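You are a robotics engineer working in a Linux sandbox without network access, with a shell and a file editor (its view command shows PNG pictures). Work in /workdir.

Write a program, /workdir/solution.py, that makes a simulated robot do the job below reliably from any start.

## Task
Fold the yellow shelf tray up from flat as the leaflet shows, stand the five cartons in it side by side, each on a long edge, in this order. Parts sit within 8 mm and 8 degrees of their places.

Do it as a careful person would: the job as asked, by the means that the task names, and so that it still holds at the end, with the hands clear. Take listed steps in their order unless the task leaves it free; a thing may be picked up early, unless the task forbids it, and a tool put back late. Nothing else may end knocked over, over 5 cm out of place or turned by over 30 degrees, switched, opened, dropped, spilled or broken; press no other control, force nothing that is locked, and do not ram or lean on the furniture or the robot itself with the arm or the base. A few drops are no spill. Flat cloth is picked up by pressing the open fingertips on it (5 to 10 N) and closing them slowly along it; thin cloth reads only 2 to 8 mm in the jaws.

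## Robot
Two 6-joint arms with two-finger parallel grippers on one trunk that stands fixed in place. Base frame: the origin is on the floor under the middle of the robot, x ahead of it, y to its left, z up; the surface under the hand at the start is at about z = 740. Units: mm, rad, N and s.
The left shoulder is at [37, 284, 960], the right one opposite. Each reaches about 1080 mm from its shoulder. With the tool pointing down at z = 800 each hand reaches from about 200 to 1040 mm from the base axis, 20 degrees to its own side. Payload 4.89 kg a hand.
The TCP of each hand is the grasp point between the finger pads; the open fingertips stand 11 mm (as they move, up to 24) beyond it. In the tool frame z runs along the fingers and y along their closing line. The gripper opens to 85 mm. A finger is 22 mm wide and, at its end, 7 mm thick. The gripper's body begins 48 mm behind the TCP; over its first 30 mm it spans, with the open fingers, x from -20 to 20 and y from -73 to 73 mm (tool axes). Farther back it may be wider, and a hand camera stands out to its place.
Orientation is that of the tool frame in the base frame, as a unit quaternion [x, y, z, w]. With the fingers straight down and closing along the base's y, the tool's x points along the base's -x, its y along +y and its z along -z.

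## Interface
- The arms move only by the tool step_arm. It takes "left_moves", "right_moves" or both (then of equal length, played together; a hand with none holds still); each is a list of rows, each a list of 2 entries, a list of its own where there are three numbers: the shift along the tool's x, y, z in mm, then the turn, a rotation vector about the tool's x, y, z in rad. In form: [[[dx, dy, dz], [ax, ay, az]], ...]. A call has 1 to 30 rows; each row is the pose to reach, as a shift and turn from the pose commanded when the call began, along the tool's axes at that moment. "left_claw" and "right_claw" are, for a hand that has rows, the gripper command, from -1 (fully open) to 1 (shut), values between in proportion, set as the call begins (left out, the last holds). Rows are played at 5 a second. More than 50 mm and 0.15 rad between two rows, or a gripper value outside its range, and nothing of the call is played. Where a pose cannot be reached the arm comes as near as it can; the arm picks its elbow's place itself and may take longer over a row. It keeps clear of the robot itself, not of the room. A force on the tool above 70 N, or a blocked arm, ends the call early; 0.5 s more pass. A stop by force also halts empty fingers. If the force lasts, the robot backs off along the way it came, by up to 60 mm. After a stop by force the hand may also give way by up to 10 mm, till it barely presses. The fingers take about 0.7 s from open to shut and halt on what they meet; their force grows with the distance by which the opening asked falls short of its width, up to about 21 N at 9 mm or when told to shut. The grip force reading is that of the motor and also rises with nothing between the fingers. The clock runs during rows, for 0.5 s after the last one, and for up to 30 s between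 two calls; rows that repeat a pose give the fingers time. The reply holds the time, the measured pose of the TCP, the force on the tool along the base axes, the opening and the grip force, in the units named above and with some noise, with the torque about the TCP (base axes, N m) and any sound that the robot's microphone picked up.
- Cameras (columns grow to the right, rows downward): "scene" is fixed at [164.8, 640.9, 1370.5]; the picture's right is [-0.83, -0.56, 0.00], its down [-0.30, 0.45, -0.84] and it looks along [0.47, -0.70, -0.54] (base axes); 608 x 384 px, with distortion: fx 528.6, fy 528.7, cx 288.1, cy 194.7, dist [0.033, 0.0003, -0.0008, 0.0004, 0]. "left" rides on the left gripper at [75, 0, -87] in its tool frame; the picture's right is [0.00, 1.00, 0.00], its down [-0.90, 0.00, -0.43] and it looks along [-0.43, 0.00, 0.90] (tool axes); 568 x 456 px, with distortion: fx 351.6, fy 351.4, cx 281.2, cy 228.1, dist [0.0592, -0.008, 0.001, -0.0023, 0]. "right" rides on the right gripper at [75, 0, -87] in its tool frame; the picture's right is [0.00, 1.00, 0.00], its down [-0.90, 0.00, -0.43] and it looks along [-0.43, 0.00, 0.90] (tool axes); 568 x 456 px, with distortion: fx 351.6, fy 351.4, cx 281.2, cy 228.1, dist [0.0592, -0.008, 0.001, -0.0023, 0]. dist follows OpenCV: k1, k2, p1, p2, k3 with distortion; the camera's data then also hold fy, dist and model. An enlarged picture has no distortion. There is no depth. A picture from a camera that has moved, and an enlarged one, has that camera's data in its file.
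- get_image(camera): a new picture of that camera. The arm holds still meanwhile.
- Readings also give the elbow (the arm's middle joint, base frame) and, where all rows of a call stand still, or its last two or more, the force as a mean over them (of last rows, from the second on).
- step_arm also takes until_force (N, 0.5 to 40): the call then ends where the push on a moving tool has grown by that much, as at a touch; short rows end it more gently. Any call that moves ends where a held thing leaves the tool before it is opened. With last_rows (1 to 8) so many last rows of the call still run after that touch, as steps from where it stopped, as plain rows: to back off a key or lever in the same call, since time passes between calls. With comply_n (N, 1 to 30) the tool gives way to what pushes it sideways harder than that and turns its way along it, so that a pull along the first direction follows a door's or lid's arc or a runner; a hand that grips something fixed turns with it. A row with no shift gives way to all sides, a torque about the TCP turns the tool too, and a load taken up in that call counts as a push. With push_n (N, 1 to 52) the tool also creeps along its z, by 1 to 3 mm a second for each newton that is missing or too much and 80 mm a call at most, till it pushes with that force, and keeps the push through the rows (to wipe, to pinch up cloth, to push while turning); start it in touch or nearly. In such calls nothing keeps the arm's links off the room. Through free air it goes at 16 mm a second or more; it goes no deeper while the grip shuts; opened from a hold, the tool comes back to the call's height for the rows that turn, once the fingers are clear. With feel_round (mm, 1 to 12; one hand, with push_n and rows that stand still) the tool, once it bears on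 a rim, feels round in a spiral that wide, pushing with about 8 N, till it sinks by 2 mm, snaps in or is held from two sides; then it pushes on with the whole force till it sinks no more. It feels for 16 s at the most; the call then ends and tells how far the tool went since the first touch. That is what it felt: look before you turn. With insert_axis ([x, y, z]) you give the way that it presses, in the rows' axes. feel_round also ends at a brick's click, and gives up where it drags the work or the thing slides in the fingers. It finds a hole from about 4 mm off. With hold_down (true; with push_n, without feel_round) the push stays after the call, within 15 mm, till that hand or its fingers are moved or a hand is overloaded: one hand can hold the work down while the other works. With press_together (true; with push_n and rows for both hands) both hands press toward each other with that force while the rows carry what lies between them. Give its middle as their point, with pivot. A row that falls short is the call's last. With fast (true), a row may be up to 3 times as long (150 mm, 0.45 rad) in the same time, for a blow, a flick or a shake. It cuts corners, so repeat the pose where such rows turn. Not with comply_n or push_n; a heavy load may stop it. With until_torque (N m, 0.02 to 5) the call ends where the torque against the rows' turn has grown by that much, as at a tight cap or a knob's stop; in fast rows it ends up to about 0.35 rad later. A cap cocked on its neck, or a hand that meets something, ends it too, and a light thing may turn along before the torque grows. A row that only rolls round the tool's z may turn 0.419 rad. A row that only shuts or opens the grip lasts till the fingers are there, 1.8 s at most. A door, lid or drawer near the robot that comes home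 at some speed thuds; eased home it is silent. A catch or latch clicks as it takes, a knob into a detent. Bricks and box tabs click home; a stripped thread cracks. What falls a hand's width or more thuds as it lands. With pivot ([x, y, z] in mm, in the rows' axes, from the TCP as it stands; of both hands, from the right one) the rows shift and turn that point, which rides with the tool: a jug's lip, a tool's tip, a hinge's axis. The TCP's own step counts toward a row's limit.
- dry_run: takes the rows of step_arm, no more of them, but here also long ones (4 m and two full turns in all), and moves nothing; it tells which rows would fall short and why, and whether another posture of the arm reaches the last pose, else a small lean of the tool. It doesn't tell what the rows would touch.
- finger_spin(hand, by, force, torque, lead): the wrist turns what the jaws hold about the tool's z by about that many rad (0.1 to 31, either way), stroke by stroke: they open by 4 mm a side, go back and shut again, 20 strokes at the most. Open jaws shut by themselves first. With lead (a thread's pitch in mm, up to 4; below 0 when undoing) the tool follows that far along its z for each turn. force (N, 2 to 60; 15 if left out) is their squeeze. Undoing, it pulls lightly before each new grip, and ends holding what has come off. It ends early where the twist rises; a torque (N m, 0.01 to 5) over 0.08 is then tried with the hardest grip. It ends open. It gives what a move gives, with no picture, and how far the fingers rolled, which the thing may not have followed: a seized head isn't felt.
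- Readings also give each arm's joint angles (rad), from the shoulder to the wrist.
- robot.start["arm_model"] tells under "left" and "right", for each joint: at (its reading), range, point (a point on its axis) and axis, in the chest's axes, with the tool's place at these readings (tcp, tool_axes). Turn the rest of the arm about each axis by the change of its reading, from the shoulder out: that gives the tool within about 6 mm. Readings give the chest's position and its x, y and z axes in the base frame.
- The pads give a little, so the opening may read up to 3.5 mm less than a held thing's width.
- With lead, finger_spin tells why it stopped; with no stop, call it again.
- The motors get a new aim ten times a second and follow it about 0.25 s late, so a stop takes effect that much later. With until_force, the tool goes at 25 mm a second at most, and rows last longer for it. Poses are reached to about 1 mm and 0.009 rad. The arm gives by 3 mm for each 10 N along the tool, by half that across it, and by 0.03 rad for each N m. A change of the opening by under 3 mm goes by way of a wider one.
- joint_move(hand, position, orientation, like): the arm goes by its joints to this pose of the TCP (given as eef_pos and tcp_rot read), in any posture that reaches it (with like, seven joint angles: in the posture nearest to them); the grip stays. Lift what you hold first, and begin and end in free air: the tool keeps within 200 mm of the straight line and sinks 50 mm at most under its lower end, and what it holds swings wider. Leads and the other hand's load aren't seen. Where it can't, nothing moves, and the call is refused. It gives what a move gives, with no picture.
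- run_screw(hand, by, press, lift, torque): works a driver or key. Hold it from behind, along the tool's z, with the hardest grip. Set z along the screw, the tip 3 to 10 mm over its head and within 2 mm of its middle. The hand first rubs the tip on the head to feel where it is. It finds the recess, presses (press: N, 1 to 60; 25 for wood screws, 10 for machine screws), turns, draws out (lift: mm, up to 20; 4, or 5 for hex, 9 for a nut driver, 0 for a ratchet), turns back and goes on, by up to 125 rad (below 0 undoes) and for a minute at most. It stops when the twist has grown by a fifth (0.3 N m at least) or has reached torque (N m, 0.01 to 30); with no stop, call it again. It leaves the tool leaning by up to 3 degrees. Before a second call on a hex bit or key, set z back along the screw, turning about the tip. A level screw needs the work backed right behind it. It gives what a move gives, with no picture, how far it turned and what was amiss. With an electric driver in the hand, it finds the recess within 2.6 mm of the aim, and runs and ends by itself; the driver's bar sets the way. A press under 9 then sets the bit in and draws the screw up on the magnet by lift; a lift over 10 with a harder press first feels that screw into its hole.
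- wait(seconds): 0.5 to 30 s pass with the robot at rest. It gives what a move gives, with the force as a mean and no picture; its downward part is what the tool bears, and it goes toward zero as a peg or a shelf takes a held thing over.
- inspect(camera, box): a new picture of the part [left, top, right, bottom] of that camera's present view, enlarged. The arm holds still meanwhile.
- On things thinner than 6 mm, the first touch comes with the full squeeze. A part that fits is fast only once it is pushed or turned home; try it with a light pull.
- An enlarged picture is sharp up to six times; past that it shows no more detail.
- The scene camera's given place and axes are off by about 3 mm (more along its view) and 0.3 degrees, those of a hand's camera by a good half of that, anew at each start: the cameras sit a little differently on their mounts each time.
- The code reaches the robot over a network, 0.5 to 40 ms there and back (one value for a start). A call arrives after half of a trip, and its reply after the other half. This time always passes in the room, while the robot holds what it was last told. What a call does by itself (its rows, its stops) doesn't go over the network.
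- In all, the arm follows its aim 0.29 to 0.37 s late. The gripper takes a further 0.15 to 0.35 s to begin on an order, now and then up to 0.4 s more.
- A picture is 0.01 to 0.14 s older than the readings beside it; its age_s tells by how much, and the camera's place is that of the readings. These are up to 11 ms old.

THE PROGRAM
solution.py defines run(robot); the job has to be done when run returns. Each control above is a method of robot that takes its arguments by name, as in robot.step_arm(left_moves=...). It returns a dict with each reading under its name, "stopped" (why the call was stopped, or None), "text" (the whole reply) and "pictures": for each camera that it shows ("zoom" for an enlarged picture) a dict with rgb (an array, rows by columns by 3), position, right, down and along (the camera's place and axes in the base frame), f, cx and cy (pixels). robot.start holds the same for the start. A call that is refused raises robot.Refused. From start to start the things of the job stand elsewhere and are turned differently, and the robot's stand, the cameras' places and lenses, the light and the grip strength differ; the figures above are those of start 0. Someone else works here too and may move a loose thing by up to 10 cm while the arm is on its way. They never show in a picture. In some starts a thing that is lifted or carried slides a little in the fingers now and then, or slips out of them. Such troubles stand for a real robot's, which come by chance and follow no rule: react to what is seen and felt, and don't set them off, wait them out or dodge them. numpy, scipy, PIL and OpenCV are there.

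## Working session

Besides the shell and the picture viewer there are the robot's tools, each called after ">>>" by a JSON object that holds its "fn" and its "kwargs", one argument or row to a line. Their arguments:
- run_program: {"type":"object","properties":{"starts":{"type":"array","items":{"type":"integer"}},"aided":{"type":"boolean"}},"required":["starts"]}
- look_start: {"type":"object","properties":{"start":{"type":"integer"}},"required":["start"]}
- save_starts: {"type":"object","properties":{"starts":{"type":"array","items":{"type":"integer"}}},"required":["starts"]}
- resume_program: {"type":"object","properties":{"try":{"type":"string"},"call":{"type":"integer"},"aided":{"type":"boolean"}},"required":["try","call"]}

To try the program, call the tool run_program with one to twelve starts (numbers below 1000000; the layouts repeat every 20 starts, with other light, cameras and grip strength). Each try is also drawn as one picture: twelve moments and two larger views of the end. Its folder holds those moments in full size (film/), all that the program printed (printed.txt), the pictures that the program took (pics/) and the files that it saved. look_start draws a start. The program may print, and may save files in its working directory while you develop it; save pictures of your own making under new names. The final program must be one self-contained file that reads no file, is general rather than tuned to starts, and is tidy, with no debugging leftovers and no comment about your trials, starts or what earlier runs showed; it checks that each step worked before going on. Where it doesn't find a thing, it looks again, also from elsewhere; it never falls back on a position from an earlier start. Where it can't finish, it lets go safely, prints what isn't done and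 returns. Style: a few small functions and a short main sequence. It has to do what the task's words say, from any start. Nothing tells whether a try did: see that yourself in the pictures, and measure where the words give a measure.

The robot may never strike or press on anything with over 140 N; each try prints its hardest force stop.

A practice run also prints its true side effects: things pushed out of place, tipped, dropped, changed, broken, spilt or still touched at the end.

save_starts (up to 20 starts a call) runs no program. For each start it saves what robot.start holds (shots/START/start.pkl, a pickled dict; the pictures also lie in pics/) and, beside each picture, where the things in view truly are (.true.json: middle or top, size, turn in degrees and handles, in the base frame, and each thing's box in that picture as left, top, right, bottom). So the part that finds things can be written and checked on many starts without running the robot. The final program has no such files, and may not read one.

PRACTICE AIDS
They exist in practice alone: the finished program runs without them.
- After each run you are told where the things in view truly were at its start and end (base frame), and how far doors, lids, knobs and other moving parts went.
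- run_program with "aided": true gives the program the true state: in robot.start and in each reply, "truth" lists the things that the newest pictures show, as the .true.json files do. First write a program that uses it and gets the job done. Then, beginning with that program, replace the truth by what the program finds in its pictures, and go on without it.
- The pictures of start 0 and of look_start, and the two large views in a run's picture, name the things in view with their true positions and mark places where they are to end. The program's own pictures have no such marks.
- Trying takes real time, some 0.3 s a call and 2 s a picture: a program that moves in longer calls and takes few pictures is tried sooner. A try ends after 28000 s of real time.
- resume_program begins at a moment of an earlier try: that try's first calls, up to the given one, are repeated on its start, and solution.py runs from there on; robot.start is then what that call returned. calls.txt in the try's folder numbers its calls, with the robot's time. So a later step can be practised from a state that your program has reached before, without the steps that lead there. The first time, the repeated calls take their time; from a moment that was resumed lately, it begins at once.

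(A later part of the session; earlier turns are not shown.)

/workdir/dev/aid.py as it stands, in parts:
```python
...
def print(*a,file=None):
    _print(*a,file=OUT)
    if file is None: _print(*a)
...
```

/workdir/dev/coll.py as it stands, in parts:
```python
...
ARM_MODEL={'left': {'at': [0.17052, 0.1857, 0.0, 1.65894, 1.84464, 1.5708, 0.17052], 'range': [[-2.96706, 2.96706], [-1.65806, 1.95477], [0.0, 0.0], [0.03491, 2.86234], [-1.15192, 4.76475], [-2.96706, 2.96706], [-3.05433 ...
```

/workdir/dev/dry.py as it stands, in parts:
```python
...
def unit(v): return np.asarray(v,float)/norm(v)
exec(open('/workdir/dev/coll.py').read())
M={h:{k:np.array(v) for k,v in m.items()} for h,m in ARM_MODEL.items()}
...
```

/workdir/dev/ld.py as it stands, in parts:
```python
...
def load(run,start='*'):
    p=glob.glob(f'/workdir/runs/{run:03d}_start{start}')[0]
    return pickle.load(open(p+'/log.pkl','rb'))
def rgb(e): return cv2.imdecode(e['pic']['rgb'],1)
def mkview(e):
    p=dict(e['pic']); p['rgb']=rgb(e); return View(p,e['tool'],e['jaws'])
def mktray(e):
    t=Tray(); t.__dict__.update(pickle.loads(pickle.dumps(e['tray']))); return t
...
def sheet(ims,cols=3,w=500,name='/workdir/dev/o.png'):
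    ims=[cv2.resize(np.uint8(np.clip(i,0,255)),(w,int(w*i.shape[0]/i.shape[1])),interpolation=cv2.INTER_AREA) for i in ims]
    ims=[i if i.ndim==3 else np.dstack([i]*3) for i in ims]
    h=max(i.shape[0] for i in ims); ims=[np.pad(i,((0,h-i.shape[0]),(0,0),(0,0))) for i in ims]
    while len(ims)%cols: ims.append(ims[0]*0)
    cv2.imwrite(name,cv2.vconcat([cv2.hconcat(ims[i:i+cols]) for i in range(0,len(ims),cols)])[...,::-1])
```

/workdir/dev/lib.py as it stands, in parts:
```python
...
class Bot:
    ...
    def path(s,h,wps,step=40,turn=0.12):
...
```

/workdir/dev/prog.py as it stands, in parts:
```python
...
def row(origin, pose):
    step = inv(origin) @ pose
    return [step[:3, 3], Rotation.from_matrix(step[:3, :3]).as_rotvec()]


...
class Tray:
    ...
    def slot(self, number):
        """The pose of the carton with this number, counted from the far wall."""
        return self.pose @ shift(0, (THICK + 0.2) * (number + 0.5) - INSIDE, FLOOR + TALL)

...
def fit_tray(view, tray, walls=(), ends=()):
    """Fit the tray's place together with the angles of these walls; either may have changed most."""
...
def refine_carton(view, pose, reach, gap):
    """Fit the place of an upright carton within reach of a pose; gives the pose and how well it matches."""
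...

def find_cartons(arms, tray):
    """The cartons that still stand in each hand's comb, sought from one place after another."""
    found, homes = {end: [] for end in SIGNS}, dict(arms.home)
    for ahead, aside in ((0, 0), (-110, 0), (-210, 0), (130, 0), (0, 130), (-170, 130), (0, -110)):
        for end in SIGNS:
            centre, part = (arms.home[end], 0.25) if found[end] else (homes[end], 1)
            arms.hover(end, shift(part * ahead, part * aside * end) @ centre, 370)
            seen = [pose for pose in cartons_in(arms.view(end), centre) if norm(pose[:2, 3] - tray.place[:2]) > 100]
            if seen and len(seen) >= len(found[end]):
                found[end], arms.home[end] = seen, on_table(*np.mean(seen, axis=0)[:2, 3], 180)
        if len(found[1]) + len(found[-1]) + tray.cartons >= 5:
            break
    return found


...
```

>>> {"fn": "run_program", "kwargs": {
  "starts": [0,1,2,5,6,7],
  "aided": true
}}

```text
start 0: the program ran to its end; ended at 886 s after 440 calls; force stops 0; side effects: none; picture: runs/064_start0/film.png
truly, at the start (base frame, mm): yellow shelf tray middle [591.0, -39.0, 741.0], turned 103.0 degrees; sealed battery carton middle [718.0, 324.0, 800.0], turned -33.0 degrees; sealed battery carton middle [688.0, 277.0, 800.0], turned -33.0 degrees; sealed battery carton middle [657.0, 230.0, 800.0], turned -33.0 degrees; sealed battery carton middle [648.0, -410.0, 800.0], turned -2.0 degrees; sealed battery carton middle [646.0, -466.0, 800.0], turned -2.0 degrees; yellow shelf tray right inner wall middle [548.0, 146.0, 741.0], turned to -0.0 degrees (shut 90.0, open 0.0); yellow shelf tray right wall top middle [554.0, 119.0, 741.0], turned to -0.0 degrees (shut 90.0, open 0.0); carton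 comb middle [688.0, 277.0, 755.0], turned -123.0 degrees; yellow shelf tray right front ear middle [639.0, 105.0, 741.0], turned to 0.0 degrees (shut 90.0, open 0.0); yellow shelf tray right outer wall middle [560.0, 92.0, 741.0], turned to 0.0 degrees (shut 90.0, open 0.0); yellow shelf tray right back ear middle [484.0, 69.0, 741.0], turned to 0.0 degrees (shut 90.0, open 0.0); yellow shelf tray left back ear middle [543.0, -183.0, 741.0], turned to 0.0 degrees (shut 90.0, open 0.0); yellow shelf tray left wall top middle [628.0, -197.0, 741.0], turned to -0.0 degrees (shut 90.0, open 0.0); yellow shelf tray left inner wall middle [635.0, -224.0, 741.0], turned to -0.0 degrees (shut 90.0, open 0.0); yellow shelf tray left outer wall middle [622.0, -169.0, 741.0], turned to 0.0 degrees (shut 90.0, open 0.0)
truly, at the end (base frame, mm): yellow shelf tray middle [564.0, -39.0, 741.0], turned 91.0 degrees; sealed battery carton middle [718.0, 324.0, 800.0], turned -33.0 degrees; sealed battery carton middle [573.0, -37.0, 796.0], turned -90.0 degrees; sealed battery carton middle [604.0, -37.0, 796.0], turned -89.0 degrees; sealed battery carton middle [648.0, -410.0, 800.0], turned -2.0 degrees; sealed battery carton middle [646.0, -466.0, 800.0], turned -2.0 degrees; carton comb middle [688.0, 277.0, 755.0], turned -123.0 degrees; carton comb middle [647.0, -438.0, 755.0], turned -92.0 degrees; yellow shelf tray right wall top middle [562.0, 67.0, 793.0], turned to 88.6 degrees (shut 90.0, open 0.0); yellow shelf tray right outer wall middle [562.0, 69.0, 767.0], turned to 89.5 degrees (shut 90.0, open 0.0); yellow shelf tray right inner wall middle [562.0, 64.0, 768.0], turned to 91.7 degrees (shut 90.0, open 0.0); yellow shelf tray left wall top middle [565.0,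 -145.0, 793.0], turned to 87.8 degrees (shut 90.0, open 0.0)
truly, parts that move: yellow shelf tray right inner wall turns from 90 (shut) to 0 (open) degrees: -0 at the start, -0 to 105.1 on the way, 91.7 at the end; yellow shelf tray right wall top turns from 90 (shut) to 0 (open) degrees: -0 at the start, -0 to 103.5 on the way, 88.6 at the end; yellow shelf tray right front ear turns from 90 (shut) to 0 (open) degrees: 0 at the start, -52.3 to 156.5 on the way, 89.5 at the end; yellow shelf tray right outer wall turns from 90 (shut) to 0 (open) degrees: 0 at the start, -0.1 to 91 on the way, 89.5 at the end; yellow shelf tray right back ear turns from 90 (shut) to 0 (open) degrees: 0 at the start, -35.1 to 158 on the way, 89.5 at the end; yellow shelf tray left back ear turns from 90 (shut) to 0 (open) degrees: 0 at the start, -35.1 to 159.2 on the way, 89.5 at the end; yellow shelf tray left wall top turns from 90 (shut) to 0 (open) degrees: -0 at the start, -0 to 103.5 on the way, 87.8 at the end; yellow shelf tray left inner wall turns from 90 (shut) to 0 (open) degrees: -0 at the start, -0 to 103.6 on the way, 91.4 at the end
Trouble: the carton slipped out of the left hand.
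Trouble: the cartons do not stand side by side in the tray.
Trouble: the cartons do not stand side by side in the tray.
Trouble: the cartons do not stand side by side in the tray.
Trouble: the cartons do not stand side by side in the tray.
Trouble: the cartons do not stand side by side in the tray.
Not done: carton 2, carton 3, carton 4, carton 5.

start 1: the program ran to its end; ended at 937 s after 467 calls; force stops 0; side effects: none; picture: runs/064_start1/film.png
truly, at the start (base frame, mm): yellow shelf tray middle [479.0, -46.0, 741.0], turned -85.0 degrees; sealed battery carton middle [538.0, 449.0, 800.0], turned 24.0 degrees; sealed battery carton middle [561.0, 398.0, 800.0], turned 24.0 degrees; sealed battery carton middle [584.0, 346.0, 800.0], turned 24.0 degrees; sealed battery carton middle [603.0, -286.0, 800.0], turned 20.0 degrees; sealed battery carton middle [622.0, -339.0, 800.0], turned 20.0 degrees; carton comb middle [561.0, 398.0, 755.0], turned -66.0 degrees; yellow shelf tray right back ear middle [571.0, -167.0, 741.0], turned to 0.0 degrees (shut 90.0, open 0.0); carton comb middle [612.0, -313.0, 755.0], turned -70.0 degrees; yellow shelf tray right wall top middle [495.0, -207.0, 741.0], turned to -0.0 degrees (shut 90.0, open 0.0); yellow shelf tray right outer wall middle [492.0, -179.0, 741.0], turned to 0.0 degrees (shut 90.0, open 0.0); yellow shelf tray right inner wall middle [497.0, -235.0, 741.0], turned to -0.0 degrees (shut 90.0, open 0.0); yellow shelf tray back wall middle [560.0, -38.0, 741.0], turned to -0.0 degrees (shut 90.0, open 0.0); leaflet middle [791.0, 63.0, 873.0], turned -86.0 degrees; yellow shelf tray right front ear middle [413.0, -182.0, 741.0], turned to 0.0 degrees (shut 90.0, open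 0.0); yellow shelf tray front wall middle [399.0, -53.0, 741.0], turned to -0.0 degrees (shut 90.0, open 0.0)
truly, at the end (base frame, mm): yellow shelf tray middle [452.0, -18.0, 741.0], turned -88.0 degrees; sealed battery carton middle [538.0, 449.0, 800.0], turned 24.0 degrees; sealed battery carton middle [470.0, -15.0, 796.0], turned -89.0 degrees; sealed battery carton middle [492.0, -21.0, 821.0], turned -90.0 degrees; sealed battery carton middle [603.0, -286.0, 800.0], turned 20.0 degrees; sealed battery carton middle [622.0, -339.0, 800.0], turned 20.0 degrees; carton comb middle [561.0, 398.0, 755.0], turned -66.0 degrees; carton comb middle [612.0, -313.0, 755.0], turned -70.0 degrees; yellow shelf tray right wall top middle [456.0, -123.0, 793.0], turned to 88.2 degrees (shut 90.0, open 0.0); yellow shelf tray right outer wall middle [456.0, -126.0, 767.0], turned to 89.5 degrees (shut 90.0, open 0.0); yellow shelf tray right inner wall middle [456.0, -121.0, 768.0], turned to 91.9 degrees (shut 90.0, open 0.0)
truly, parts that move: yellow shelf tray right back ear turns from 90 (shut) to 0 (open) degrees: 0 at the start, -48.1 to 150.9 on the way, 89.5 at the end; yellow shelf tray right wall top turns from 90 (shut) to 0 (open) degrees: -0 at the start, -0 to 103.8 on the way, 88.2 at the end; yellow shelf tray right outer wall turns from 90 (shut) to 0 (open) degrees: 0 at the start, 0 to 90.8 on the way, 89.5 at the end; yellow shelf tray right inner wall turns from 90 (shut) to 0 (open) degrees: -0 at the start, -0 to 105.3 on the way, 91.9 at the end; yellow shelf tray back wall turns from 90 (shut) to 0 (open) degrees: -0 at the start, -0 to 154.5 on the way, 91.1 at the end; yellow shelf tray right front ear turns from 90 (shut) to 0 (open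) degrees: 0 at the start, -39.3 to 156.6 on the way, 89.5 at the end; yellow shelf tray front wall turns from 90 (shut) to 0 (open) degrees: -0 at the start, -0 to 152.4 on the way, 89.5 at the end; yellow shelf tray left back ear turns from 90 (shut) to 0 (open) degrees: 0 at the start, -48.1 to 153.4 on the way, 89.5 at the end
Trouble: the carton slipped out of the left hand.
Trouble: the cartons do not stand side by side in the tray.
Trouble: the cartons do not stand side by side in the tray.
Trouble: the cartons do not stand side by side in the tray.
Trouble: the cartons do not stand side by side in the tray.
Trouble: the cartons do not stand side by side in the tray.
Trouble: the cartons do not stand side by side in the tray.
Not done: carton 2, carton 3, carton 4, carton 5.

start 2: the program ran to its end; ended at 1367 s after 849 calls; force stops 0; side effects: none; picture: runs/064_start2/film.png
truly, at the start (base frame, mm): yellow shelf tray middle [605.0, -3.0, 741.0], turned 115.0 degrees; sealed battery carton middle [612.0, 362.0, 800.0], turned 23.0 degrees; sealed battery carton middle [634.0, 311.0, 800.0], turned 23.0 degrees; sealed battery carton middle [656.0, 259.0, 800.0], turned 23.0 degrees; sealed battery carton middle [518.0, -248.0, 800.0], turned -4.0 degrees; sealed battery carton middle [514.0, -304.0, 800.0], turned -4.0 degrees; carton comb middle [634.0, 311.0, 755.0], turned -67.0 degrees; yellow shelf tray right inner wall middle [524.0, 169.0, 741.0], turned to -0.0 degrees (shut 90.0, open 0.0); yellow shelf tray right front ear middle [622.0, 148.0, 741.0], turned to 0.0 degrees (shut 90.0, open 0.0); yellow shelf tray right wall top middle [536.0, 144.0, 741.0], turned to -0.0 degrees (shut 90.0, open 0.0); yellow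 shelf tray right outer wall middle [548.0, 118.0, 741.0], turned to 0.0 degrees (shut 90.0, open 0.0); yellow shelf tray left inner wall middle [686.0, -175.0, 741.0], turned to -0.0 degrees (shut 90.0, open 0.0); yellow shelf tray left wall top middle [674.0, -150.0, 741.0], turned to -0.0 degrees (shut 90.0, open 0.0); yellow shelf tray left back ear middle [589.0, -154.0, 741.0], turned to 0.0 degrees (shut 90.0, open 0.0); yellow shelf tray left outer wall middle [662.0, -124.0, 741.0], turned to 0.0 degrees (shut 90.0, open 0.0); carton comb middle [516.0, -276.0, 755.0], turned -94.0 degrees
truly, at the end (base frame, mm): yellow shelf tray middle [713.0, 26.0, 741.0], turned 90.0 degrees; sealed battery carton middle [622.0, 317.0, 780.0], turned 23.0 degrees; sealed battery carton middle [734.0, 27.0, 796.0], turned -90.0 degrees; sealed battery carton middle [755.0, 27.0, 796.0], turned -90.0 degrees; sealed battery carton middle [713.0, 28.0, 796.0], turned -90.0 degrees; sealed battery carton middle [691.0, 26.0, 796.0], turned -91.0 degrees; carton comb middle [516.0, -276.0, 755.0], turned -94.0 degrees; carton comb middle [634.0, 311.0, 755.0], turned -67.0 degrees; yellow shelf tray right wall top middle [714.0, 132.0, 793.0], turned to 87.3 degrees (shut 90.0, open 0.0); yellow shelf tray right outer wall middle [714.0, 134.0, 767.0], turned to 89.5 degrees (shut 90.0, open 0.0); yellow shelf tray right inner wall middle [714.0, 129.0, 768.0], turned to 91.9 degrees (shut 90.0, open 0.0)
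truly, parts that move: yellow shelf tray right inner wall turns from 90 (shut) to 0 (open) degrees: -0 at the start, -0 to 104.9 on the way, 91.9 at the end; yellow shelf tray right front ear turns from 90 (shut) to 0 (open) degrees: 0 at the start, -57 to 146.6 on the way, 89.5 at the end; yellow shelf tray right wall top turns from 90 (shut) to 0 (open) degrees: -0 at the start, -0 to 103.1 on the way, 87.3 at the end; yellow shelf tray right outer wall turns from 90 (shut) to 0 (open) degrees: 0 at the start, -0.1 to 90.8 on the way, 89.5 at the end; yellow shelf tray left inner wall turns from 90 (shut) to 0 (open) degrees: -0 at the start, -0 to 99.3 on the way, 91.9 at the end; yellow shelf tray left wall top turns from 90 (shut) to 0 (open) degrees: -0 at the start, -0 to 102.6 on the way, 88.2 at the end; yellow shelf tray left back ear turns from 90 (shut) to 0 (open) degrees: 0 at the start, -38.9 to 157.4 on the way, 89.5 at the end; yellow shelf tray left outer wall turns from 90 (shut) to 0 (open) degrees: 0 at the start, -0.1 to 90.9 on the way, 89.5 at the end
Trouble: the carton slipped out of the left hand.
Trouble: no carton stands in a comb.
Trouble: no carton stands in a comb.
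Trouble: no carton stands in a comb.
Trouble: no carton stands in a comb.
Trouble: no carton stands in a comb.
Trouble: no carton stands in a comb.
Not done: carton 5.

start 5: the program ran to its end; ended at 1038 s after 531 calls; force stops 0; side effects: none; picture: runs/064_start5/film.png
truly, at the start (base frame, mm): yellow shelf tray middle [653.0, 11.0, 741.0], turned -116.0 degrees; sealed battery carton middle [710.0, 418.0, 800.0], turned 23.0 degrees; sealed battery carton middle [731.0, 366.0, 800.0], turned 23.0 degrees; sealed battery carton middle [753.0, 315.0, 800.0], turned 23.0 degrees; sealed battery carton middle [632.0, -310.0, 800.0], turned -12.0 degrees; sealed battery carton middle [621.0, -365.0, 800.0], turned -12.0 degrees; carton comb middle [626.0, -338.0, 755.0], turned -102.0 degrees; yellow shelf tray right inner wall middle [568.0, -159.0, 741.0], turned to -0.0 degrees (shut 90.0, open 0.0); carton comb middle [731.0, 366.0, 755.0], turned -67.0 degrees; yellow shelf tray right wall top middle [581.0, -134.0, 741.0], turned to -0.0 degrees (shut 90.0, open 0.0); yellow shelf tray right outer wall middle [594.0, -109.0, 741.0], turned to 0.0 degrees (shut 90.0, open 0.0); yellow shelf tray left front ear middle [640.0, 162.0, 741.0], turned to -0.0 degrees (shut 90.0, open 0.0); yellow shelf tray right back ear middle [667.0, -140.0, 741.0], turned to 0.0 degrees (shut 90.0, open 0.0); yellow shelf tray right front ear middle [524.0, -69.0, 741.0], turned to 0.0 degrees (shut 90.0, open 0.0); yellow shelf tray left inner wall middle [738.0, 181.0, 741.0], turned to -0.0 degrees (shut 90.0, open 0.0); yellow shelf tray left wall top middle [726.0, 156.0, 741.0], turned to -0.0 degrees (shut 90.0, open 0.0)
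truly, at the end (base frame, mm): sealed battery carton middle [620.0, -29.0, 796.0], turned -90.0 degrees; sealed battery carton middle [641.0, -31.0, 796.0], turned -90.0 degrees; sealed battery carton middle [661.0, -29.0, 796.0], turned -90.0 degrees; sealed battery carton middle [598.0, -30.0, 796.0], turned -90.0 degrees; sealed battery carton middle [578.0, -30.0, 796.0], turned -90.0 degrees; carton comb middle [626.0, -338.0, 755.0], turned -102.0 degrees; yellow shelf tray right wall top middle [619.0, -136.0, 793.0], turned to 87.1 degrees (shut 90.0, open 0.0); carton comb middle [731.0, 366.0, 755.0], turned -67.0 degrees; yellow shelf tray right outer wall middle [619.0, -139.0, 767.0], turned to 89.5 degrees (shut 90.0, open 0.0)
truly, parts that move: yellow shelf tray right inner wall turns from 90 (shut) to 0 (open) degrees: -0 at the start, -0 to 107.9 on the way, 92.1 at the end; yellow shelf tray right wall top turns from 90 (shut) to 0 (open) degrees: -0 at the start, -0 to 103.2 on the way, 87.1 at the end; yellow shelf tray right outer wall turns from 90 (shut) to 0 (open) degrees: 0 at the start, -0.1 to 90.6 on the way, 89.5 at the end; yellow shelf tray left front ear turns from 90 (shut) to 0 (open) degrees: -0 at the start, -38.7 to 155.4 on the way, 89.5 at the end; yellow shelf tray right back ear turns from 90 (shut) to 0 (open) degrees: 0 at the start, -57.9 to 155.1 on the way, 89.5 at the end; yellow shelf tray right front ear turns from 90 (shut) to 0 (open) degrees: 0 at the start, -38.7 to 155.5 on the way, 89.5 at the end; yellow shelf tray left inner wall turns from 90 (shut) to 0 (open) degrees: -0 at the start, -0.1 to 107.2 on the way, 92.6 at the end; yellow shelf tray left wall top turns from 90 (shut) to 0 (open) degrees: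 -0 at the start, -0.1 to 103.1 on the way, 87.5 at the end
Trouble: the tray slipped out of the left hand.
Trouble: the carton slipped out of the left hand.
Trouble: the carton slipped out of the right hand.
The tray is folded and holds the five cartons.

start 6: the program ran to its end; ended at 1029 s after 524 calls; force stops 1, the hardest at 70 N; side effects: none; picture: runs/064_start6/film.png
truly, at the start (base frame, mm): yellow shelf tray middle [589.0, 5.0, 741.0], turned 49.0 degrees; sealed battery carton middle [569.0, 473.0, 800.0], turned -31.0 degrees; sealed battery carton middle [540.0, 425.0, 800.0], turned -31.0 degrees; sealed battery carton middle [512.0, 377.0, 800.0], turned -31.0 degrees; sealed battery carton middle [566.0, -245.0, 800.0], turned 3.0 degrees; sealed battery carton middle [569.0, -301.0, 800.0], turned 3.0 degrees; carton comb middle [567.0, -273.0, 755.0], turned -87.0 degrees; carton comb middle [540.0, 425.0, 755.0], turned -121.0 degrees; yellow shelf tray left front ear middle [564.0, -145.0, 741.0], turned to -0.0 degrees (shut 90.0, open 0.0); yellow shelf tray left inner wall middle [464.0, -139.0, 741.0], turned to -0.0 degrees (shut 90.0, open 0.0); yellow shelf tray left wall top middle [482.0, -118.0, 741.0], turned to -0.0 degrees (shut 90.0, open 0.0); yellow shelf tray left outer wall middle [501.0, -96.0, 741.0], turned to 0.0 degrees (shut 90.0, open 0.0); yellow shelf tray right back ear middle [614.0, 154.0, 741.0], turned to 0.0 degrees (shut 90.0, open 0.0); yellow shelf tray left back ear middle [444.0, -41.0, 741.0], turned to 0.0 degrees (shut 90.0, open 0.0); yellow shelf tray front wall middle [650.0, -49.0, 741.0], turned to -0.0 degrees (shut 90.0, open 0.0); yellow shelf tray right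 inner wall middle [714.0, 148.0, 741.0], turned to -0.0 degrees (shut 90.0, open 0.0)
truly, at the end (base frame, mm): yellow shelf tray middle [502.0, 103.0, 741.0], turned 89.0 degrees; sealed battery carton middle [490.0, 103.0, 796.0], turned -91.0 degrees; sealed battery carton middle [523.0, 102.0, 796.0], turned -91.0 degrees; sealed battery carton middle [544.0, 101.0, 796.0], turned -91.0 degrees; sealed battery carton middle [566.0, -245.0, 800.0], turned 3.0 degrees; sealed battery carton middle [569.0, -301.0, 800.0], turned 3.0 degrees; carton comb middle [567.0, -273.0, 755.0], turned -87.0 degrees; carton comb middle [540.0, 425.0, 755.0], turned -121.0 degrees; yellow shelf tray right wall top middle [503.0, 209.0, 793.0], turned to 87.3 degrees (shut 90.0, open 0.0); yellow shelf tray left wall top middle [500.0, -3.0, 793.0], turned to 88.4 degrees (shut 90.0, open 0.0); yellow shelf tray right outer wall middle [503.0, 211.0, 767.0], turned to 89.5 degrees (shut 90.0, open 0.0); yellow shelf tray right inner wall middle [503.0, 206.0, 768.0], turned to 91.9 degrees (shut 90.0, open 0.0); yellow shelf tray left outer wall middle [500.0, -5.0, 767.0], turned to 89.5 degrees (shut 90.0, open 0.0); yellow shelf tray left inner wall middle [500.0, 0.0, 768.0], turned to 91.8 degrees (shut 90.0, open 0.0)
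truly, parts that move: yellow shelf tray left front ear turns from 90 (shut) to 0 (open) degrees: -0 at the start, -45.3 to 155.6 on the way, 89.5 at the end; yellow shelf tray left inner wall turns from 90 (shut) to 0 (open) degrees: -0 at the start, -0 to 107.5 on the way, 91.8 at the end; yellow shelf tray left wall top turns from 90 (shut) to 0 (open) degrees: -0 at the start, -0 to 103.7 on the way, 88.4 at the end; yellow shelf tray left outer wall turns from 90 (shut) to 0 (open) degrees: 0 at the start, -0.1 to 91 on the way, 89.5 at the end; yellow shelf tray right back ear turns from 90 (shut) to 0 (open) degrees: 0 at the start, -38 to 152.4 on the way, 89.5 at the end; yellow shelf tray left back ear turns from 90 (shut) to 0 (open) degrees: 0 at the start, -38 to 155.3 on the way, 89.5 at the end; yellow shelf tray front wall turns from 90 (shut) to 0 (open) degrees: -0 at the start, -0 to 153.8 on the way, 90.9 at the end; yellow shelf tray right inner wall turns from 90 (shut) to 0 (open) degrees: -0 at the start, -0 to 106.9 on the way, 91.9 at the end
Trouble: a move of the left hand ended early (stopped in row 1 (right hand): the force on the tool passed its limit at 70 N (the readings are from after the stop); the commanded pose is now the measured one).
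Trouble: the carton slipped out of the left hand.
Trouble: the cartons do not stand side by side in the tray.
Trouble: the cartons do not stand side by side in the tray.
Trouble: the cartons do not stand side by side in the tray.
Trouble: the cartons do not stand side by side in the tray.
Trouble: the cartons do not stand side by side in the tray.
Not done: carton 3, carton 4, carton 5.

start 7: the program ran to its end; ended at 1022 s after 524 calls; force stops 0; side effects: none; picture: runs/064_start7/film.png
truly, at the start (base frame, mm): yellow shelf tray middle [706.0, -24.0, 741.0], turned -91.0 degrees; sealed battery carton middle [794.0, 347.0, 800.0], turned -8.0 degrees; sealed battery carton middle [786.0, 292.0, 800.0], turned -8.0 degrees; sealed battery carton middle [779.0, 236.0, 800.0], turned -8.0 degrees; sealed battery carton middle [663.0, -314.0, 800.0], turned -35.0 degrees; sealed battery carton middle [631.0, -360.0, 800.0], turned -35.0 degrees; carton comb middle [647.0, -337.0, 755.0], turned -125.0 degrees; yellow shelf tray right inner wall middle [701.0, -214.0, 741.0], turned to -0.0 degrees (shut 90.0, open 0.0); yellow shelf tray right wall top middle [702.0, -186.0, 741.0], turned to -0.0 degrees (shut 90.0, open 0.0); yellow shelf tray right outer wall middle [703.0, -158.0, 741.0], turned to 0.0 degrees (shut 90.0, open 0.0); yellow shelf tray right front ear middle [623.0, -151.0, 741.0], turned to 0.0 degrees (shut 90.0, open 0.0); yellow shelf tray right back ear middle [782.0, -155.0, 741.0], turned to 0.0 degrees (shut 90.0, open 0.0); yellow shelf tray left front ear middle [629.0, 107.0, 741.0], turned to -0.0 degrees (shut 90.0, open 0.0); yellow shelf tray left inner wall middle [710.0, 166.0, 741.0], turned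 to -0.0 degrees (shut 90.0, open 0.0); yellow shelf tray left wall top middle [709.0, 139.0, 741.0], turned to -0.0 degrees (shut 90.0, open 0.0); carton comb middle [786.0, 292.0, 755.0], turned -98.0 degrees
truly, at the end (base frame, mm): sealed battery carton middle [687.0, -92.0, 796.0], turned -90.0 degrees; sealed battery carton middle [708.0, -92.0, 796.0], turned -90.0 degrees; sealed battery carton middle [729.0, -90.0, 796.0], turned -90.0 degrees; sealed battery carton middle [666.0, -91.0, 796.0], turned -90.0 degrees; sealed battery carton middle [645.0, -92.0, 796.0], turned -90.0 degrees; yellow shelf tray right wall top middle [686.0, -198.0, 793.0], turned to 87.9 degrees (shut 90.0, open 0.0); carton comb middle [647.0, -337.0, 755.0], turned -125.0 degrees; yellow shelf tray right outer wall middle [686.0, -200.0, 767.0], turned to 89.5 degrees (shut 90.0, open 0.0); carton comb middle [786.0, 292.0, 755.0], turned -98.0 degrees; yellow shelf tray front wall middle [631.0, -92.0, 767.0], turned to 89.4 degrees (shut 90.0, open 0.0); yellow shelf tray back wall middle [741.0, -92.0, 767.0], turned to 90.7 degrees (shut 90.0, open 0.0)
truly, parts that move: yellow shelf tray right inner wall turns from 90 (shut) to 0 (open) degrees: -0 at the start, -0 to 107.4 on the way, 91.3 at the end; yellow shelf tray right wall top turns from 90 (shut) to 0 (open) degrees: -0 at the start, -0 to 103.1 on the way, 87.9 at the end; yellow shelf tray right outer wall turns from 90 (shut) to 0 (open) degrees: 0 at the start, 0 to 90.9 on the way, 89.5 at the end; yellow shelf tray right front ear turns from 90 (shut) to 0 (open) degrees: 0 at the start, -37.1 to 154.5 on the way, 89.5 at the end; yellow shelf tray right back ear turns from 90 (shut) to 0 (open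) degrees: 0 at the start, -45.7 to 151.7 on the way, 89.5 at the end; yellow shelf tray left front ear turns from 90 (shut) to 0 (open) degrees: -0 at the start, -37.1 to 153.9 on the way, 89.5 at the end; yellow shelf tray left inner wall turns from 90 (shut) to 0 (open) degrees: -0 at the start, -0 to 107.1 on the way, 92.5 at the end; yellow shelf tray left wall top turns from 90 (shut) to 0 (open) degrees: -0 at the start, -0 to 103.6 on the way, 87.6 at the end
Trouble: the carton slipped out of the left hand.
Trouble: the carton slipped out of the right hand.
The tray is folded and holds the five cartons.
```

```bash
cd /workdir; grep -v "held\|^STOP" runs/064_start6/dev.txt | cut -c1-330 | head -14; t=$(grep -n "withdraw" runs/064_start6/trace.txt | head -1 | cut -d: -f1); sed -n "$((t-12)),$((t+2))p" runs/064_start6/trace.txt | cut -c1-170; echo; grep FAILED runs/064_start2/dev.txt runs/064_start5/dev.txt| cut -c1-330;  t=$(grep -n "withdraw" runs/064_start2/trace.txt | head -1 | cut -d: -f1); sed -n "$((t-4)),$((t))p" runs/064_start2/trace.txt | cut -c1-170
```

```text
13 tray [589.1   5.   49. ] err [ 0.1 -0.   0.2] walls [0. 0.] ends [0. 0. 0. 0.] ears [0, 0, 0, 0] clicks 0 | 
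CLOSE hand/arm 10 48 ['fold_wall', 'raise_wall', 'persist', 'run']
101 tray [591.9   4.5  48.7] err [0.9 0.5 0.1] walls [91.5  0. ] ends [0. 0. 0. 0.] ears [-18, 0, -21, 0] clicks 0 | bw=90 lbe=-18 rbe=-18
136 tray [560.6  33.7  90. ] err [-0.4  1.7  0.2] walls [90.5  0. ] ends [0. 0. 0. 0.] ears [-18, 0, -18, 0] clicks 0 | bw=90 lbe=-18 rbe=-18
204 tray [560.9  32.2  89.5] err [-0.1  1.2  0. ] walls [91. 90.] ends [0. 0. 0. 0.] ears [-18, -21, -18, -21] clicks 0 | bw=89 fw=91 lbe=-18 lfe=-22 rbe=-18 rfe=-22
300 tray [562.6  33.5  89.7] err [-0.4  1.5 -0.1] walls [92.  90.8] ends [0. 0. 0. 0.] ears [92, 93, -18, -21] clicks 0 | bw=91 fw=92 lbe=-18 lfe=-22 rbe=90 rfe=91
400 tray [564.4  32.2  89.3] err [ 0.4  1.2 -0.1] walls [92.5 91.5] ends [0. 0. 0. 0.] ears [91, 92, 92, 94] clicks 0 | bw=91 fw=92 lbe=92 lfe=93 rbe=90 rfe=91
432 tray [494.4  33.2  89.8] err [0.4 1.2 0. ] walls [91.  91.5] ends [0. 0. 0. 0.] ears [92, 90, 91, 93] clicks 0 | bw=90 fw=92 lbe=92 lfe=93 rbe=90 rfe=91
FAILED MOVE ['stay', 'lock_end', 'fold_end', 'close_end'] [495.1, 137.7, 772.8] [0.0, 0.5, 0.1] 15.1 goal [494.8 139.4 778.2] ["left joints allow a turn about the tool's z of: [3.316, -2.618]", 'stops so far: 1, the hardest at 70 N', 'stopped in row 1 (right hand): the force on the tool passed its limit at 70 N (the readings are
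Trouble: a move of the left hand ended early (stopped in row 1 (right hand): the force on the tool passed its limit at 70 N (the readings are from after the stop); the commanded pose is now the measured one).
538 tray [497.9  31.2  90. ] err [ 1.9 -0.8 -0.2] walls [89. 93.] ends [ 87. 178.   0.   0.] ears [92, 90, 97, 97] clicks 0 | bw=90 fw=91 lbe=92 lfe=93 rbe=90 rfe=90 riw=94 row=90 rwt=86
581 tray [498.1  32.   90.2] err [ 1.1 -1.  -0.3] walls [89.5 92.2] ends [ 87. 122.   0.   0.] ears [92, 90, 97, 96] clicks 2 | bw=90 fw=91 lbe=92 lfe=93 rbe=90 rfe=90 riw=93 row=90 rwt=88
613 tray [496.6 104.   90. ] err [-0.4  1.   0.2] walls [91.  90.8] ends [ 90. 180.   0.   0.] ears [92, 90, 94, 93] clicks 2 | bw=90 fw=91 lbe=92 lfe=93 rbe=90 rfe=90 riw=92 row=90 rwt=88
718 tray [498.6 103.7  89.4] err [ 0.6  1.7 -0.3] walls [91.  90.8] ends [ 90. 180.  88. 172.] ears [92, 90, 94, 93] clicks 4 | bw=90 fw=91 lbe=90 liw=92 low=90 lwt=88 rbe=90 riw=92 row=90 rwt=87
474 left lift_edge/peel/raise_end/fold_end p=[493.7 247.6  44.5] f=[-0.1, 2.7, 0.8] w=0.0 c=0 g=26.1 ow=0.0
481 left raise_end/fold_end/close_end/persist p=[494.7 136.7  89.3] f=[1.0, 2.0, 1.2] w=0.0 c=0 g=25.8 ow=0.0
488 left raise_end/fold_end/close_end/persist p=[495.  244.   27.2] f=[-0.3, 0.5, -0.8] w=0.0 c=0 g=29.1 ow=0.0
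493 left crease_ridge/fold_end/close_end/persist p=[494.8 152.8  81.6] f=[-0.4, -0.1, -0.3] w=0.0 c=0 g=28.9 ow=0.0
495 left crease_ridge/fold_end/close_end/persist p=[495.7 142.8  77.7] f=[-1.0, 5.9, 11.9] w=0.0 c=0 g=25.9 ow=0.0
505 left crease_ridge/fold_end/close_end/persist p=[494.6 153.9  86.2] f=[0.3, 0.7, 0.5] w=0.0 c=0 g=29.0 ow=0.0
506 left roll_inner_wall/fold_end/close_end/persist p=[494.6 173.3  84.5] f=[-0.1, 0.9, 1.1] w=39.9 c=0 g=0.1 ow=0.0
510 left roll_inner_wall/fold_end/close_end/persist p=[494.3 123.5  46. ] f=[-0.2, -0.7, 1.5] w=39.9 c=0 g=0.9 ow=0.0
512 left lock_end/fold_end/close_end/persist p=[494.8 127.5  43.5] f=[-0.1, -0.4, 0.0] w=30.9 c=0 g=0.7 ow=0.0
514 left lock_end/fold_end/close_end/persist p=[495.2 131.1  34.3] f=[1.1, -3.8, 4.3] w=21.0 c=0 g=1.8 ow=0.0
515 left lock_end/fold_end/close_end/persist p=[495.1 137.9  34.3] f=[-0.5, 3.4, 9.4] w=6.2 c=0 g=12.3 ow=0.0
518 left lock_end/fold_end/close_end/persist p=[494.9 137.6  34.4] f=[2.1, 1.0, -11.3] w=6.2 c=0 g=36.2 ow=0.0
521 left withdraw/persist/run p=[495.1 137.7  32.7] f=[0.1, -0.5, 0.2] w=23.1 c=0 g=0.0 ow=0.0
523 left back_off/withdraw/persist/run p=[495.2 137.5  82.2] f=[-0.2, 0.0, -0.5] w=23.1 c=0 g=0.0 ow=0.0
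524 left travel/hover/park/withdraw p=[495.4 136.8 161.1] f=[0.3, 0.4, 0.6] w=23.1 c=0 g=0.1 ow=0.0

runs/064_start2/dev.txt:FAILED MOVE ['travel', 'sight', 'sight', 'stand_carton'] [599.7, 358.6, 986.9] [0.1, 0.1, -0.1] 0.0 goal [602.1 359.5 988. ] ["left joints allow a turn about the tool's z of: [3.316, -2.793]"]
runs/064_start5/dev.txt:FAILED MOVE ['carry_tray', 'make_room', 'turn_ears', 'persist'] [600.7, 11.8, 818.8] [1.1, 0.7, 0.0] 0.0 goal [600.   11.2 819. ] ["left joints allow a turn about the tool's z of: [1.92, -4.189]"]
runs/064_start5/dev.txt:FAILED MOVE ['stay', 'fake_slip', 'pick_carton', 'load_carton'] [681.3, 461.2, 897.1] [-0.2, 0.4, -0.3] 0.1 goal [681.5 462.1 897.8] ["left joints allow a turn about the tool's z of: [3.142, -2.793]"]
runs/064_start5/dev.txt:FAILED MOVE ['stay', 'fake_slip', 'pick_carton', 'load_carton'] [614.8, -335.0, 927.7] [-0.2, -0.1, 0.0] 0.0 goal [ 614.3 -335.1  927.7] ["right joints allow a turn about the tool's z of: [2.793, -3.142]"]
789 left pick_carton/pick_carton/load_carton/persist p=[601.9 359.1 143.8] f=[0.1, 0.5, 0.0] w=42.3 c=4 g=0.1 ow=85.0
790 left pick_carton/pick_carton/load_carton/persist p=[602.  359.5 116.1] f=[-0.3, 0.9, -0.1] w=42.3 c=4 g=0.0 ow=85.0
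793 left grip/pick_carton/pick_carton p=[602.1 359.6 116. ] f=[0.5, 0.2, 0.4] w=20.8 c=4 g=27.5 ow=85.0
795 left pick_carton/pick_carton/load_carton p=[600.4 359.5 150.2] f=[0.1, 0.1, -1.0] w=20.5 c=4 g=27.7 ow=85.0
799 right back_off/withdraw/persist/run p=[ 492.9 -275.6  432.8] f=[-0.6, 0.5, 1.1] w=85.0 c=4 g=0.1 ow=0.0
```

```bash
cd /workdir; python3 - <<'E'
import sys; sys.path.insert(0,'dev')
from ld import *
L=[e for e in load(63,3) if e['label']=='run']
a=rgb(L[-1])[0:270,130:430]
L2=[e for e in load(64,2) if e['label']=='find_cartons' and e['end']==1 and e['clock']>800]
sheet([a*1.5,rgb(L2[0])*1.3],cols=2,w=750)
print([t for t in L2[0]['truth'] if 'carton' in t['name']]); print([t for t in L[-1]['truth'] if 'sealed' in t['name']])
exec(open('dev/coll.py').read().replace('Rot.','Rotation.'))
M=ARM_MODEL['left']; print(np.array(M['point']),np.array(M['axis']),np.array(M['range']),M['tcp'])
E
```

```text
[{'name': 'sealed battery carton', 'centre': [622.0, 317.0, 780.0], 'size': [198.0, 21.0, 109.0], 'yaw': 23.0, 'tilt': 90, 'foot_top_z': [770.0, 791.0]}, {'name': 'sealed battery carton', 'centre': [735.0, 27.0, 796.0], 'size': [198.0, 21.0, 109.0], 'yaw': -90.0, 'tilt': 0, 'foot_top_z': [742.0, 851.0]}, {'name': 'sealed battery carton', 'centre': [756.0, 27.0, 796.0], 'size': [198.0, 21.0, 109.0], 'yaw': -91.0, 'tilt': 0, 'foot_top_z': [742.0, 851.0]}, {'name': 'sealed battery carton', 'centre': [518.0, -248.0, 800.0], 'size': [198.0, 21.0, 109.0], 'yaw': -4.0, 'tilt': 0, 'foot_top_z': [746.0, 855.0]}, {'name': 'sealed battery carton', 'centre': [514.0, -304.0, 800.0], 'size': [198.0, 21.0, 109.0], 'yaw': -4.0, 'tilt': 0, 'foot_top_z': [746.0, 855.0]}, {'name': 'carton comb', 'centre': [516.0, -276.0, 755.0], 'size': [112.0, 150.0, 30.0], 'yaw': -94.0, 'tilt': 0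, 'foot_top_z': [740.0, 770.0]}, {'name': 'carton comb', 'centre': [634.0, 311.0, 755.0], 'size': [168.0, 150.0, 30.0], 'yaw': -67.0, 'tilt': 0, 'foot_top_z': [740.0, 770.0]}]
[{'name': 'sealed battery carton', 'centre': [340.0, 736.0, 10.0], 'size': [198.0, 21.0, 109.0], 'yaw': 21.0, 'tilt': 90, 'foot_top_z': [0.0, 20.0]}, {'name': 'sealed battery carton', 'centre': [434.0, 342.0, 800.0], 'size': [198.0, 21.0, 109.0], 'yaw': 9.0, 'tilt': 0, 'foot_top_z': [746.0, 855.0]}, {'name': 'sealed battery carton', 'centre': [437.0, 285.0, 800.0], 'size': [198.0, 21.0, 109.0], 'yaw': 9.0, 'tilt': 0, 'foot_top_z': [746.0, 855.0]}, {'name': 'sealed battery carton', 'centre': [479.0, -321.0, 774.0], 'size': [198.0, 21.0, 109.0], 'yaw': -33.0, 'tilt': 117, 'foot_top_z': [740.0, 807.0]}, {'name': 'sealed battery carton', 'centre': [400.0, -440.0, 774.0], 'size': [198.0, 21.0, 109.0], 'yaw': -33.0, 'tilt': 117, 'foot_top_z': [740.0, 808.0]}]
[[ 60.  420.    0. ]
 [ 36.6 284.    0. ]
 [ 36.6 284.    0. ]
 [136.2 399.8 417.7]
 [508.1 335.8 311.7]
 [486.5 210.6 311.7]
 [585.1 193.6 211.7]] [[ 0.   0.  -1. ]
 [ 0.2  1.   0. ]
 [ 0.   0.   0. ]
 [ 0.2  1.   0. ]
 [-0.2 -1.   0. ]
 [ 1.  -0.2  0. ]
 [ 0.   0.   1. ]] [[-3.   3. ]
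 [-1.7  2. ]
 [ 0.   0. ]
 [ 0.   2.9]
 [-1.2  4.8]
 [-3.   3. ]
 [-3.1  3.1]] [585.1, 193.6, 69.6]
```

View /workdir/dev/o.png

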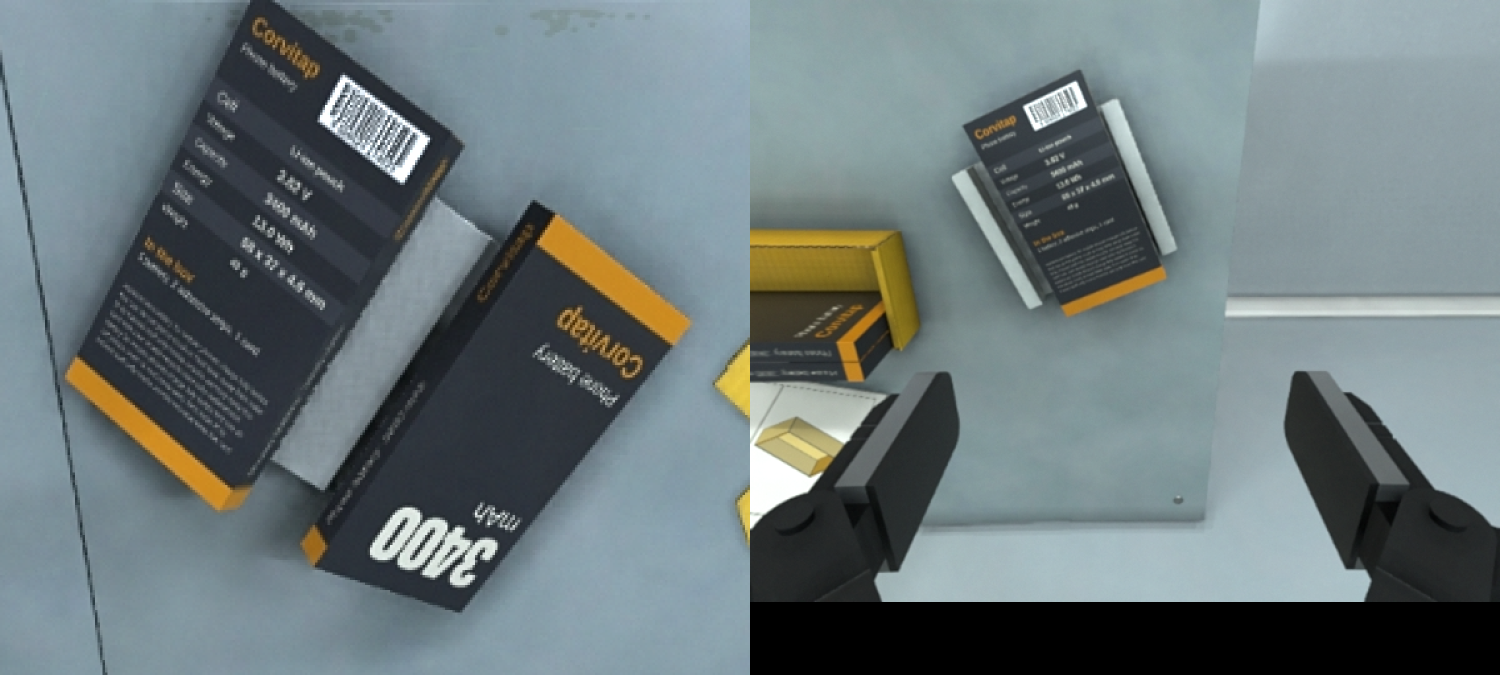

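```bash
cd /workdir; grep "^stack\|Trouble" runs/064_start1/dev.txt | cut -c1-200 | head -6; python3 - <<'E'
import sys; sys.path.insert(0,'dev')
from ld import *
for run,ss in ((64,(1,5,7)),(61,(70,71,73,74,75,76,78,80,87,119))):
  for s in ss:
    out=[]
    for e in load(run,s):
        if e['label']=='find_tray' and e['tray']['cartons']:
            t=mktray(e); v=mkview(e); fit_tray(v,t)
            sl=t.slot(t.cartons-1); top,m=refine_carton(v,sl,9,1.2); d=(inv(sl)@top)[:2,3]
            out.append(f"{t.cartons}:{d[0]:.0f},{d[1]:.0f},{m:.2f}")
    print(run,s,' '.join(out[:9]))
E
```

```text
Trouble: the carton slipped out of the left hand.
stack 1 True [(array([ -1., -35.,  81.]), 15)]
stack 2 False [(array([  4., -18.,  56.]), 0), (array([ -3., -40.,  81.]), 15)]
Trouble: the cartons do not stand side by side in the tray.
stack 2 False [(array([  3., -19.,  56.]), 0), (array([ -3., -41.,  81.]), 15)]
Trouble: the cartons do not stand side by side in the tray.
64 1 1:-6,-6,0.09 1:-4,-7,0.08 2:3,5,0.33 2:3,4,0.33 2:2,5,0.34 2:2,3,0.32 2:3,5,0.34 2:3,5,0.32 2:3,3,0.33
64 5 1:2,-0,0.46 2:1,0,0.22 2:1,-1,0.21 3:2,0,0.25 4:1,0,0.30 4:1,0,0.30 5:1,-1,0.30
64 7 1:2,2,0.42 2:-0,-0,0.20 2:-0,1,0.20 3:1,-1,0.21 4:0,-2,0.27 4:1,-0,0.30 5:-0,-0,0.31
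61 70 1:1,1,0.34 2:1,2,0.35 3:1,-2,0.27 4:-0,-2,0.24 5:0,-1,0.50
61 71 1:1,1,0.43 2:0,1,0.20 3:0,-2,0.23 4:1,-2,0.25 5:-0,-1,0.33
61 73 1:-1,2,0.42 2:-2,3,0.20 3:-1,1,0.32 4:-1,-2,0.26 5:-3,0,0.50
61 74 1:1,1,0.33 2:1,2,0.22 3:1,0,0.41 4:2,-2,0.28 5:2,-1,0.48
61 75 1:2,1,0.38 2:2,-1,0.17 3:1,-1,0.22 4:0,2,0.50 5:-0,-1,0.31
61 76 1:0,0,0.39 2:-0,-1,0.28 3:1,2,0.24 4:-0,-0,0.35 5:0,-3,0.30
61 78 1:-0,2,0.42 2:-0,0,0.21 3:-0,1,0.32 4:-0,0,0.30 5:1,-4,0.32
61 80 1:2,0,0.42 2:-9,-9,0.00 2:-9,-9,0.00 2:1,-2,0.20 3:-9,-9,0.00 3:-9,-9,0.00 3:2,-2,0.20 4:-3,13,0.08 4:-3,11,0.08
61 87 1:1,1,0.39 2:1,1,0.35 3:1,1,0.41 4:-1,-1,0.27 5:0,-1,0.43
61 119 1:0,2,0.39 2:-9,-9,0.00 2:-9,-9,0.00 2:0,1,0.20 3:-9,-9,0.00 3:-9,-9,0.00 3:-9,-9,0.00 3:1,-3,0.21 4:-2,1,0.07
```

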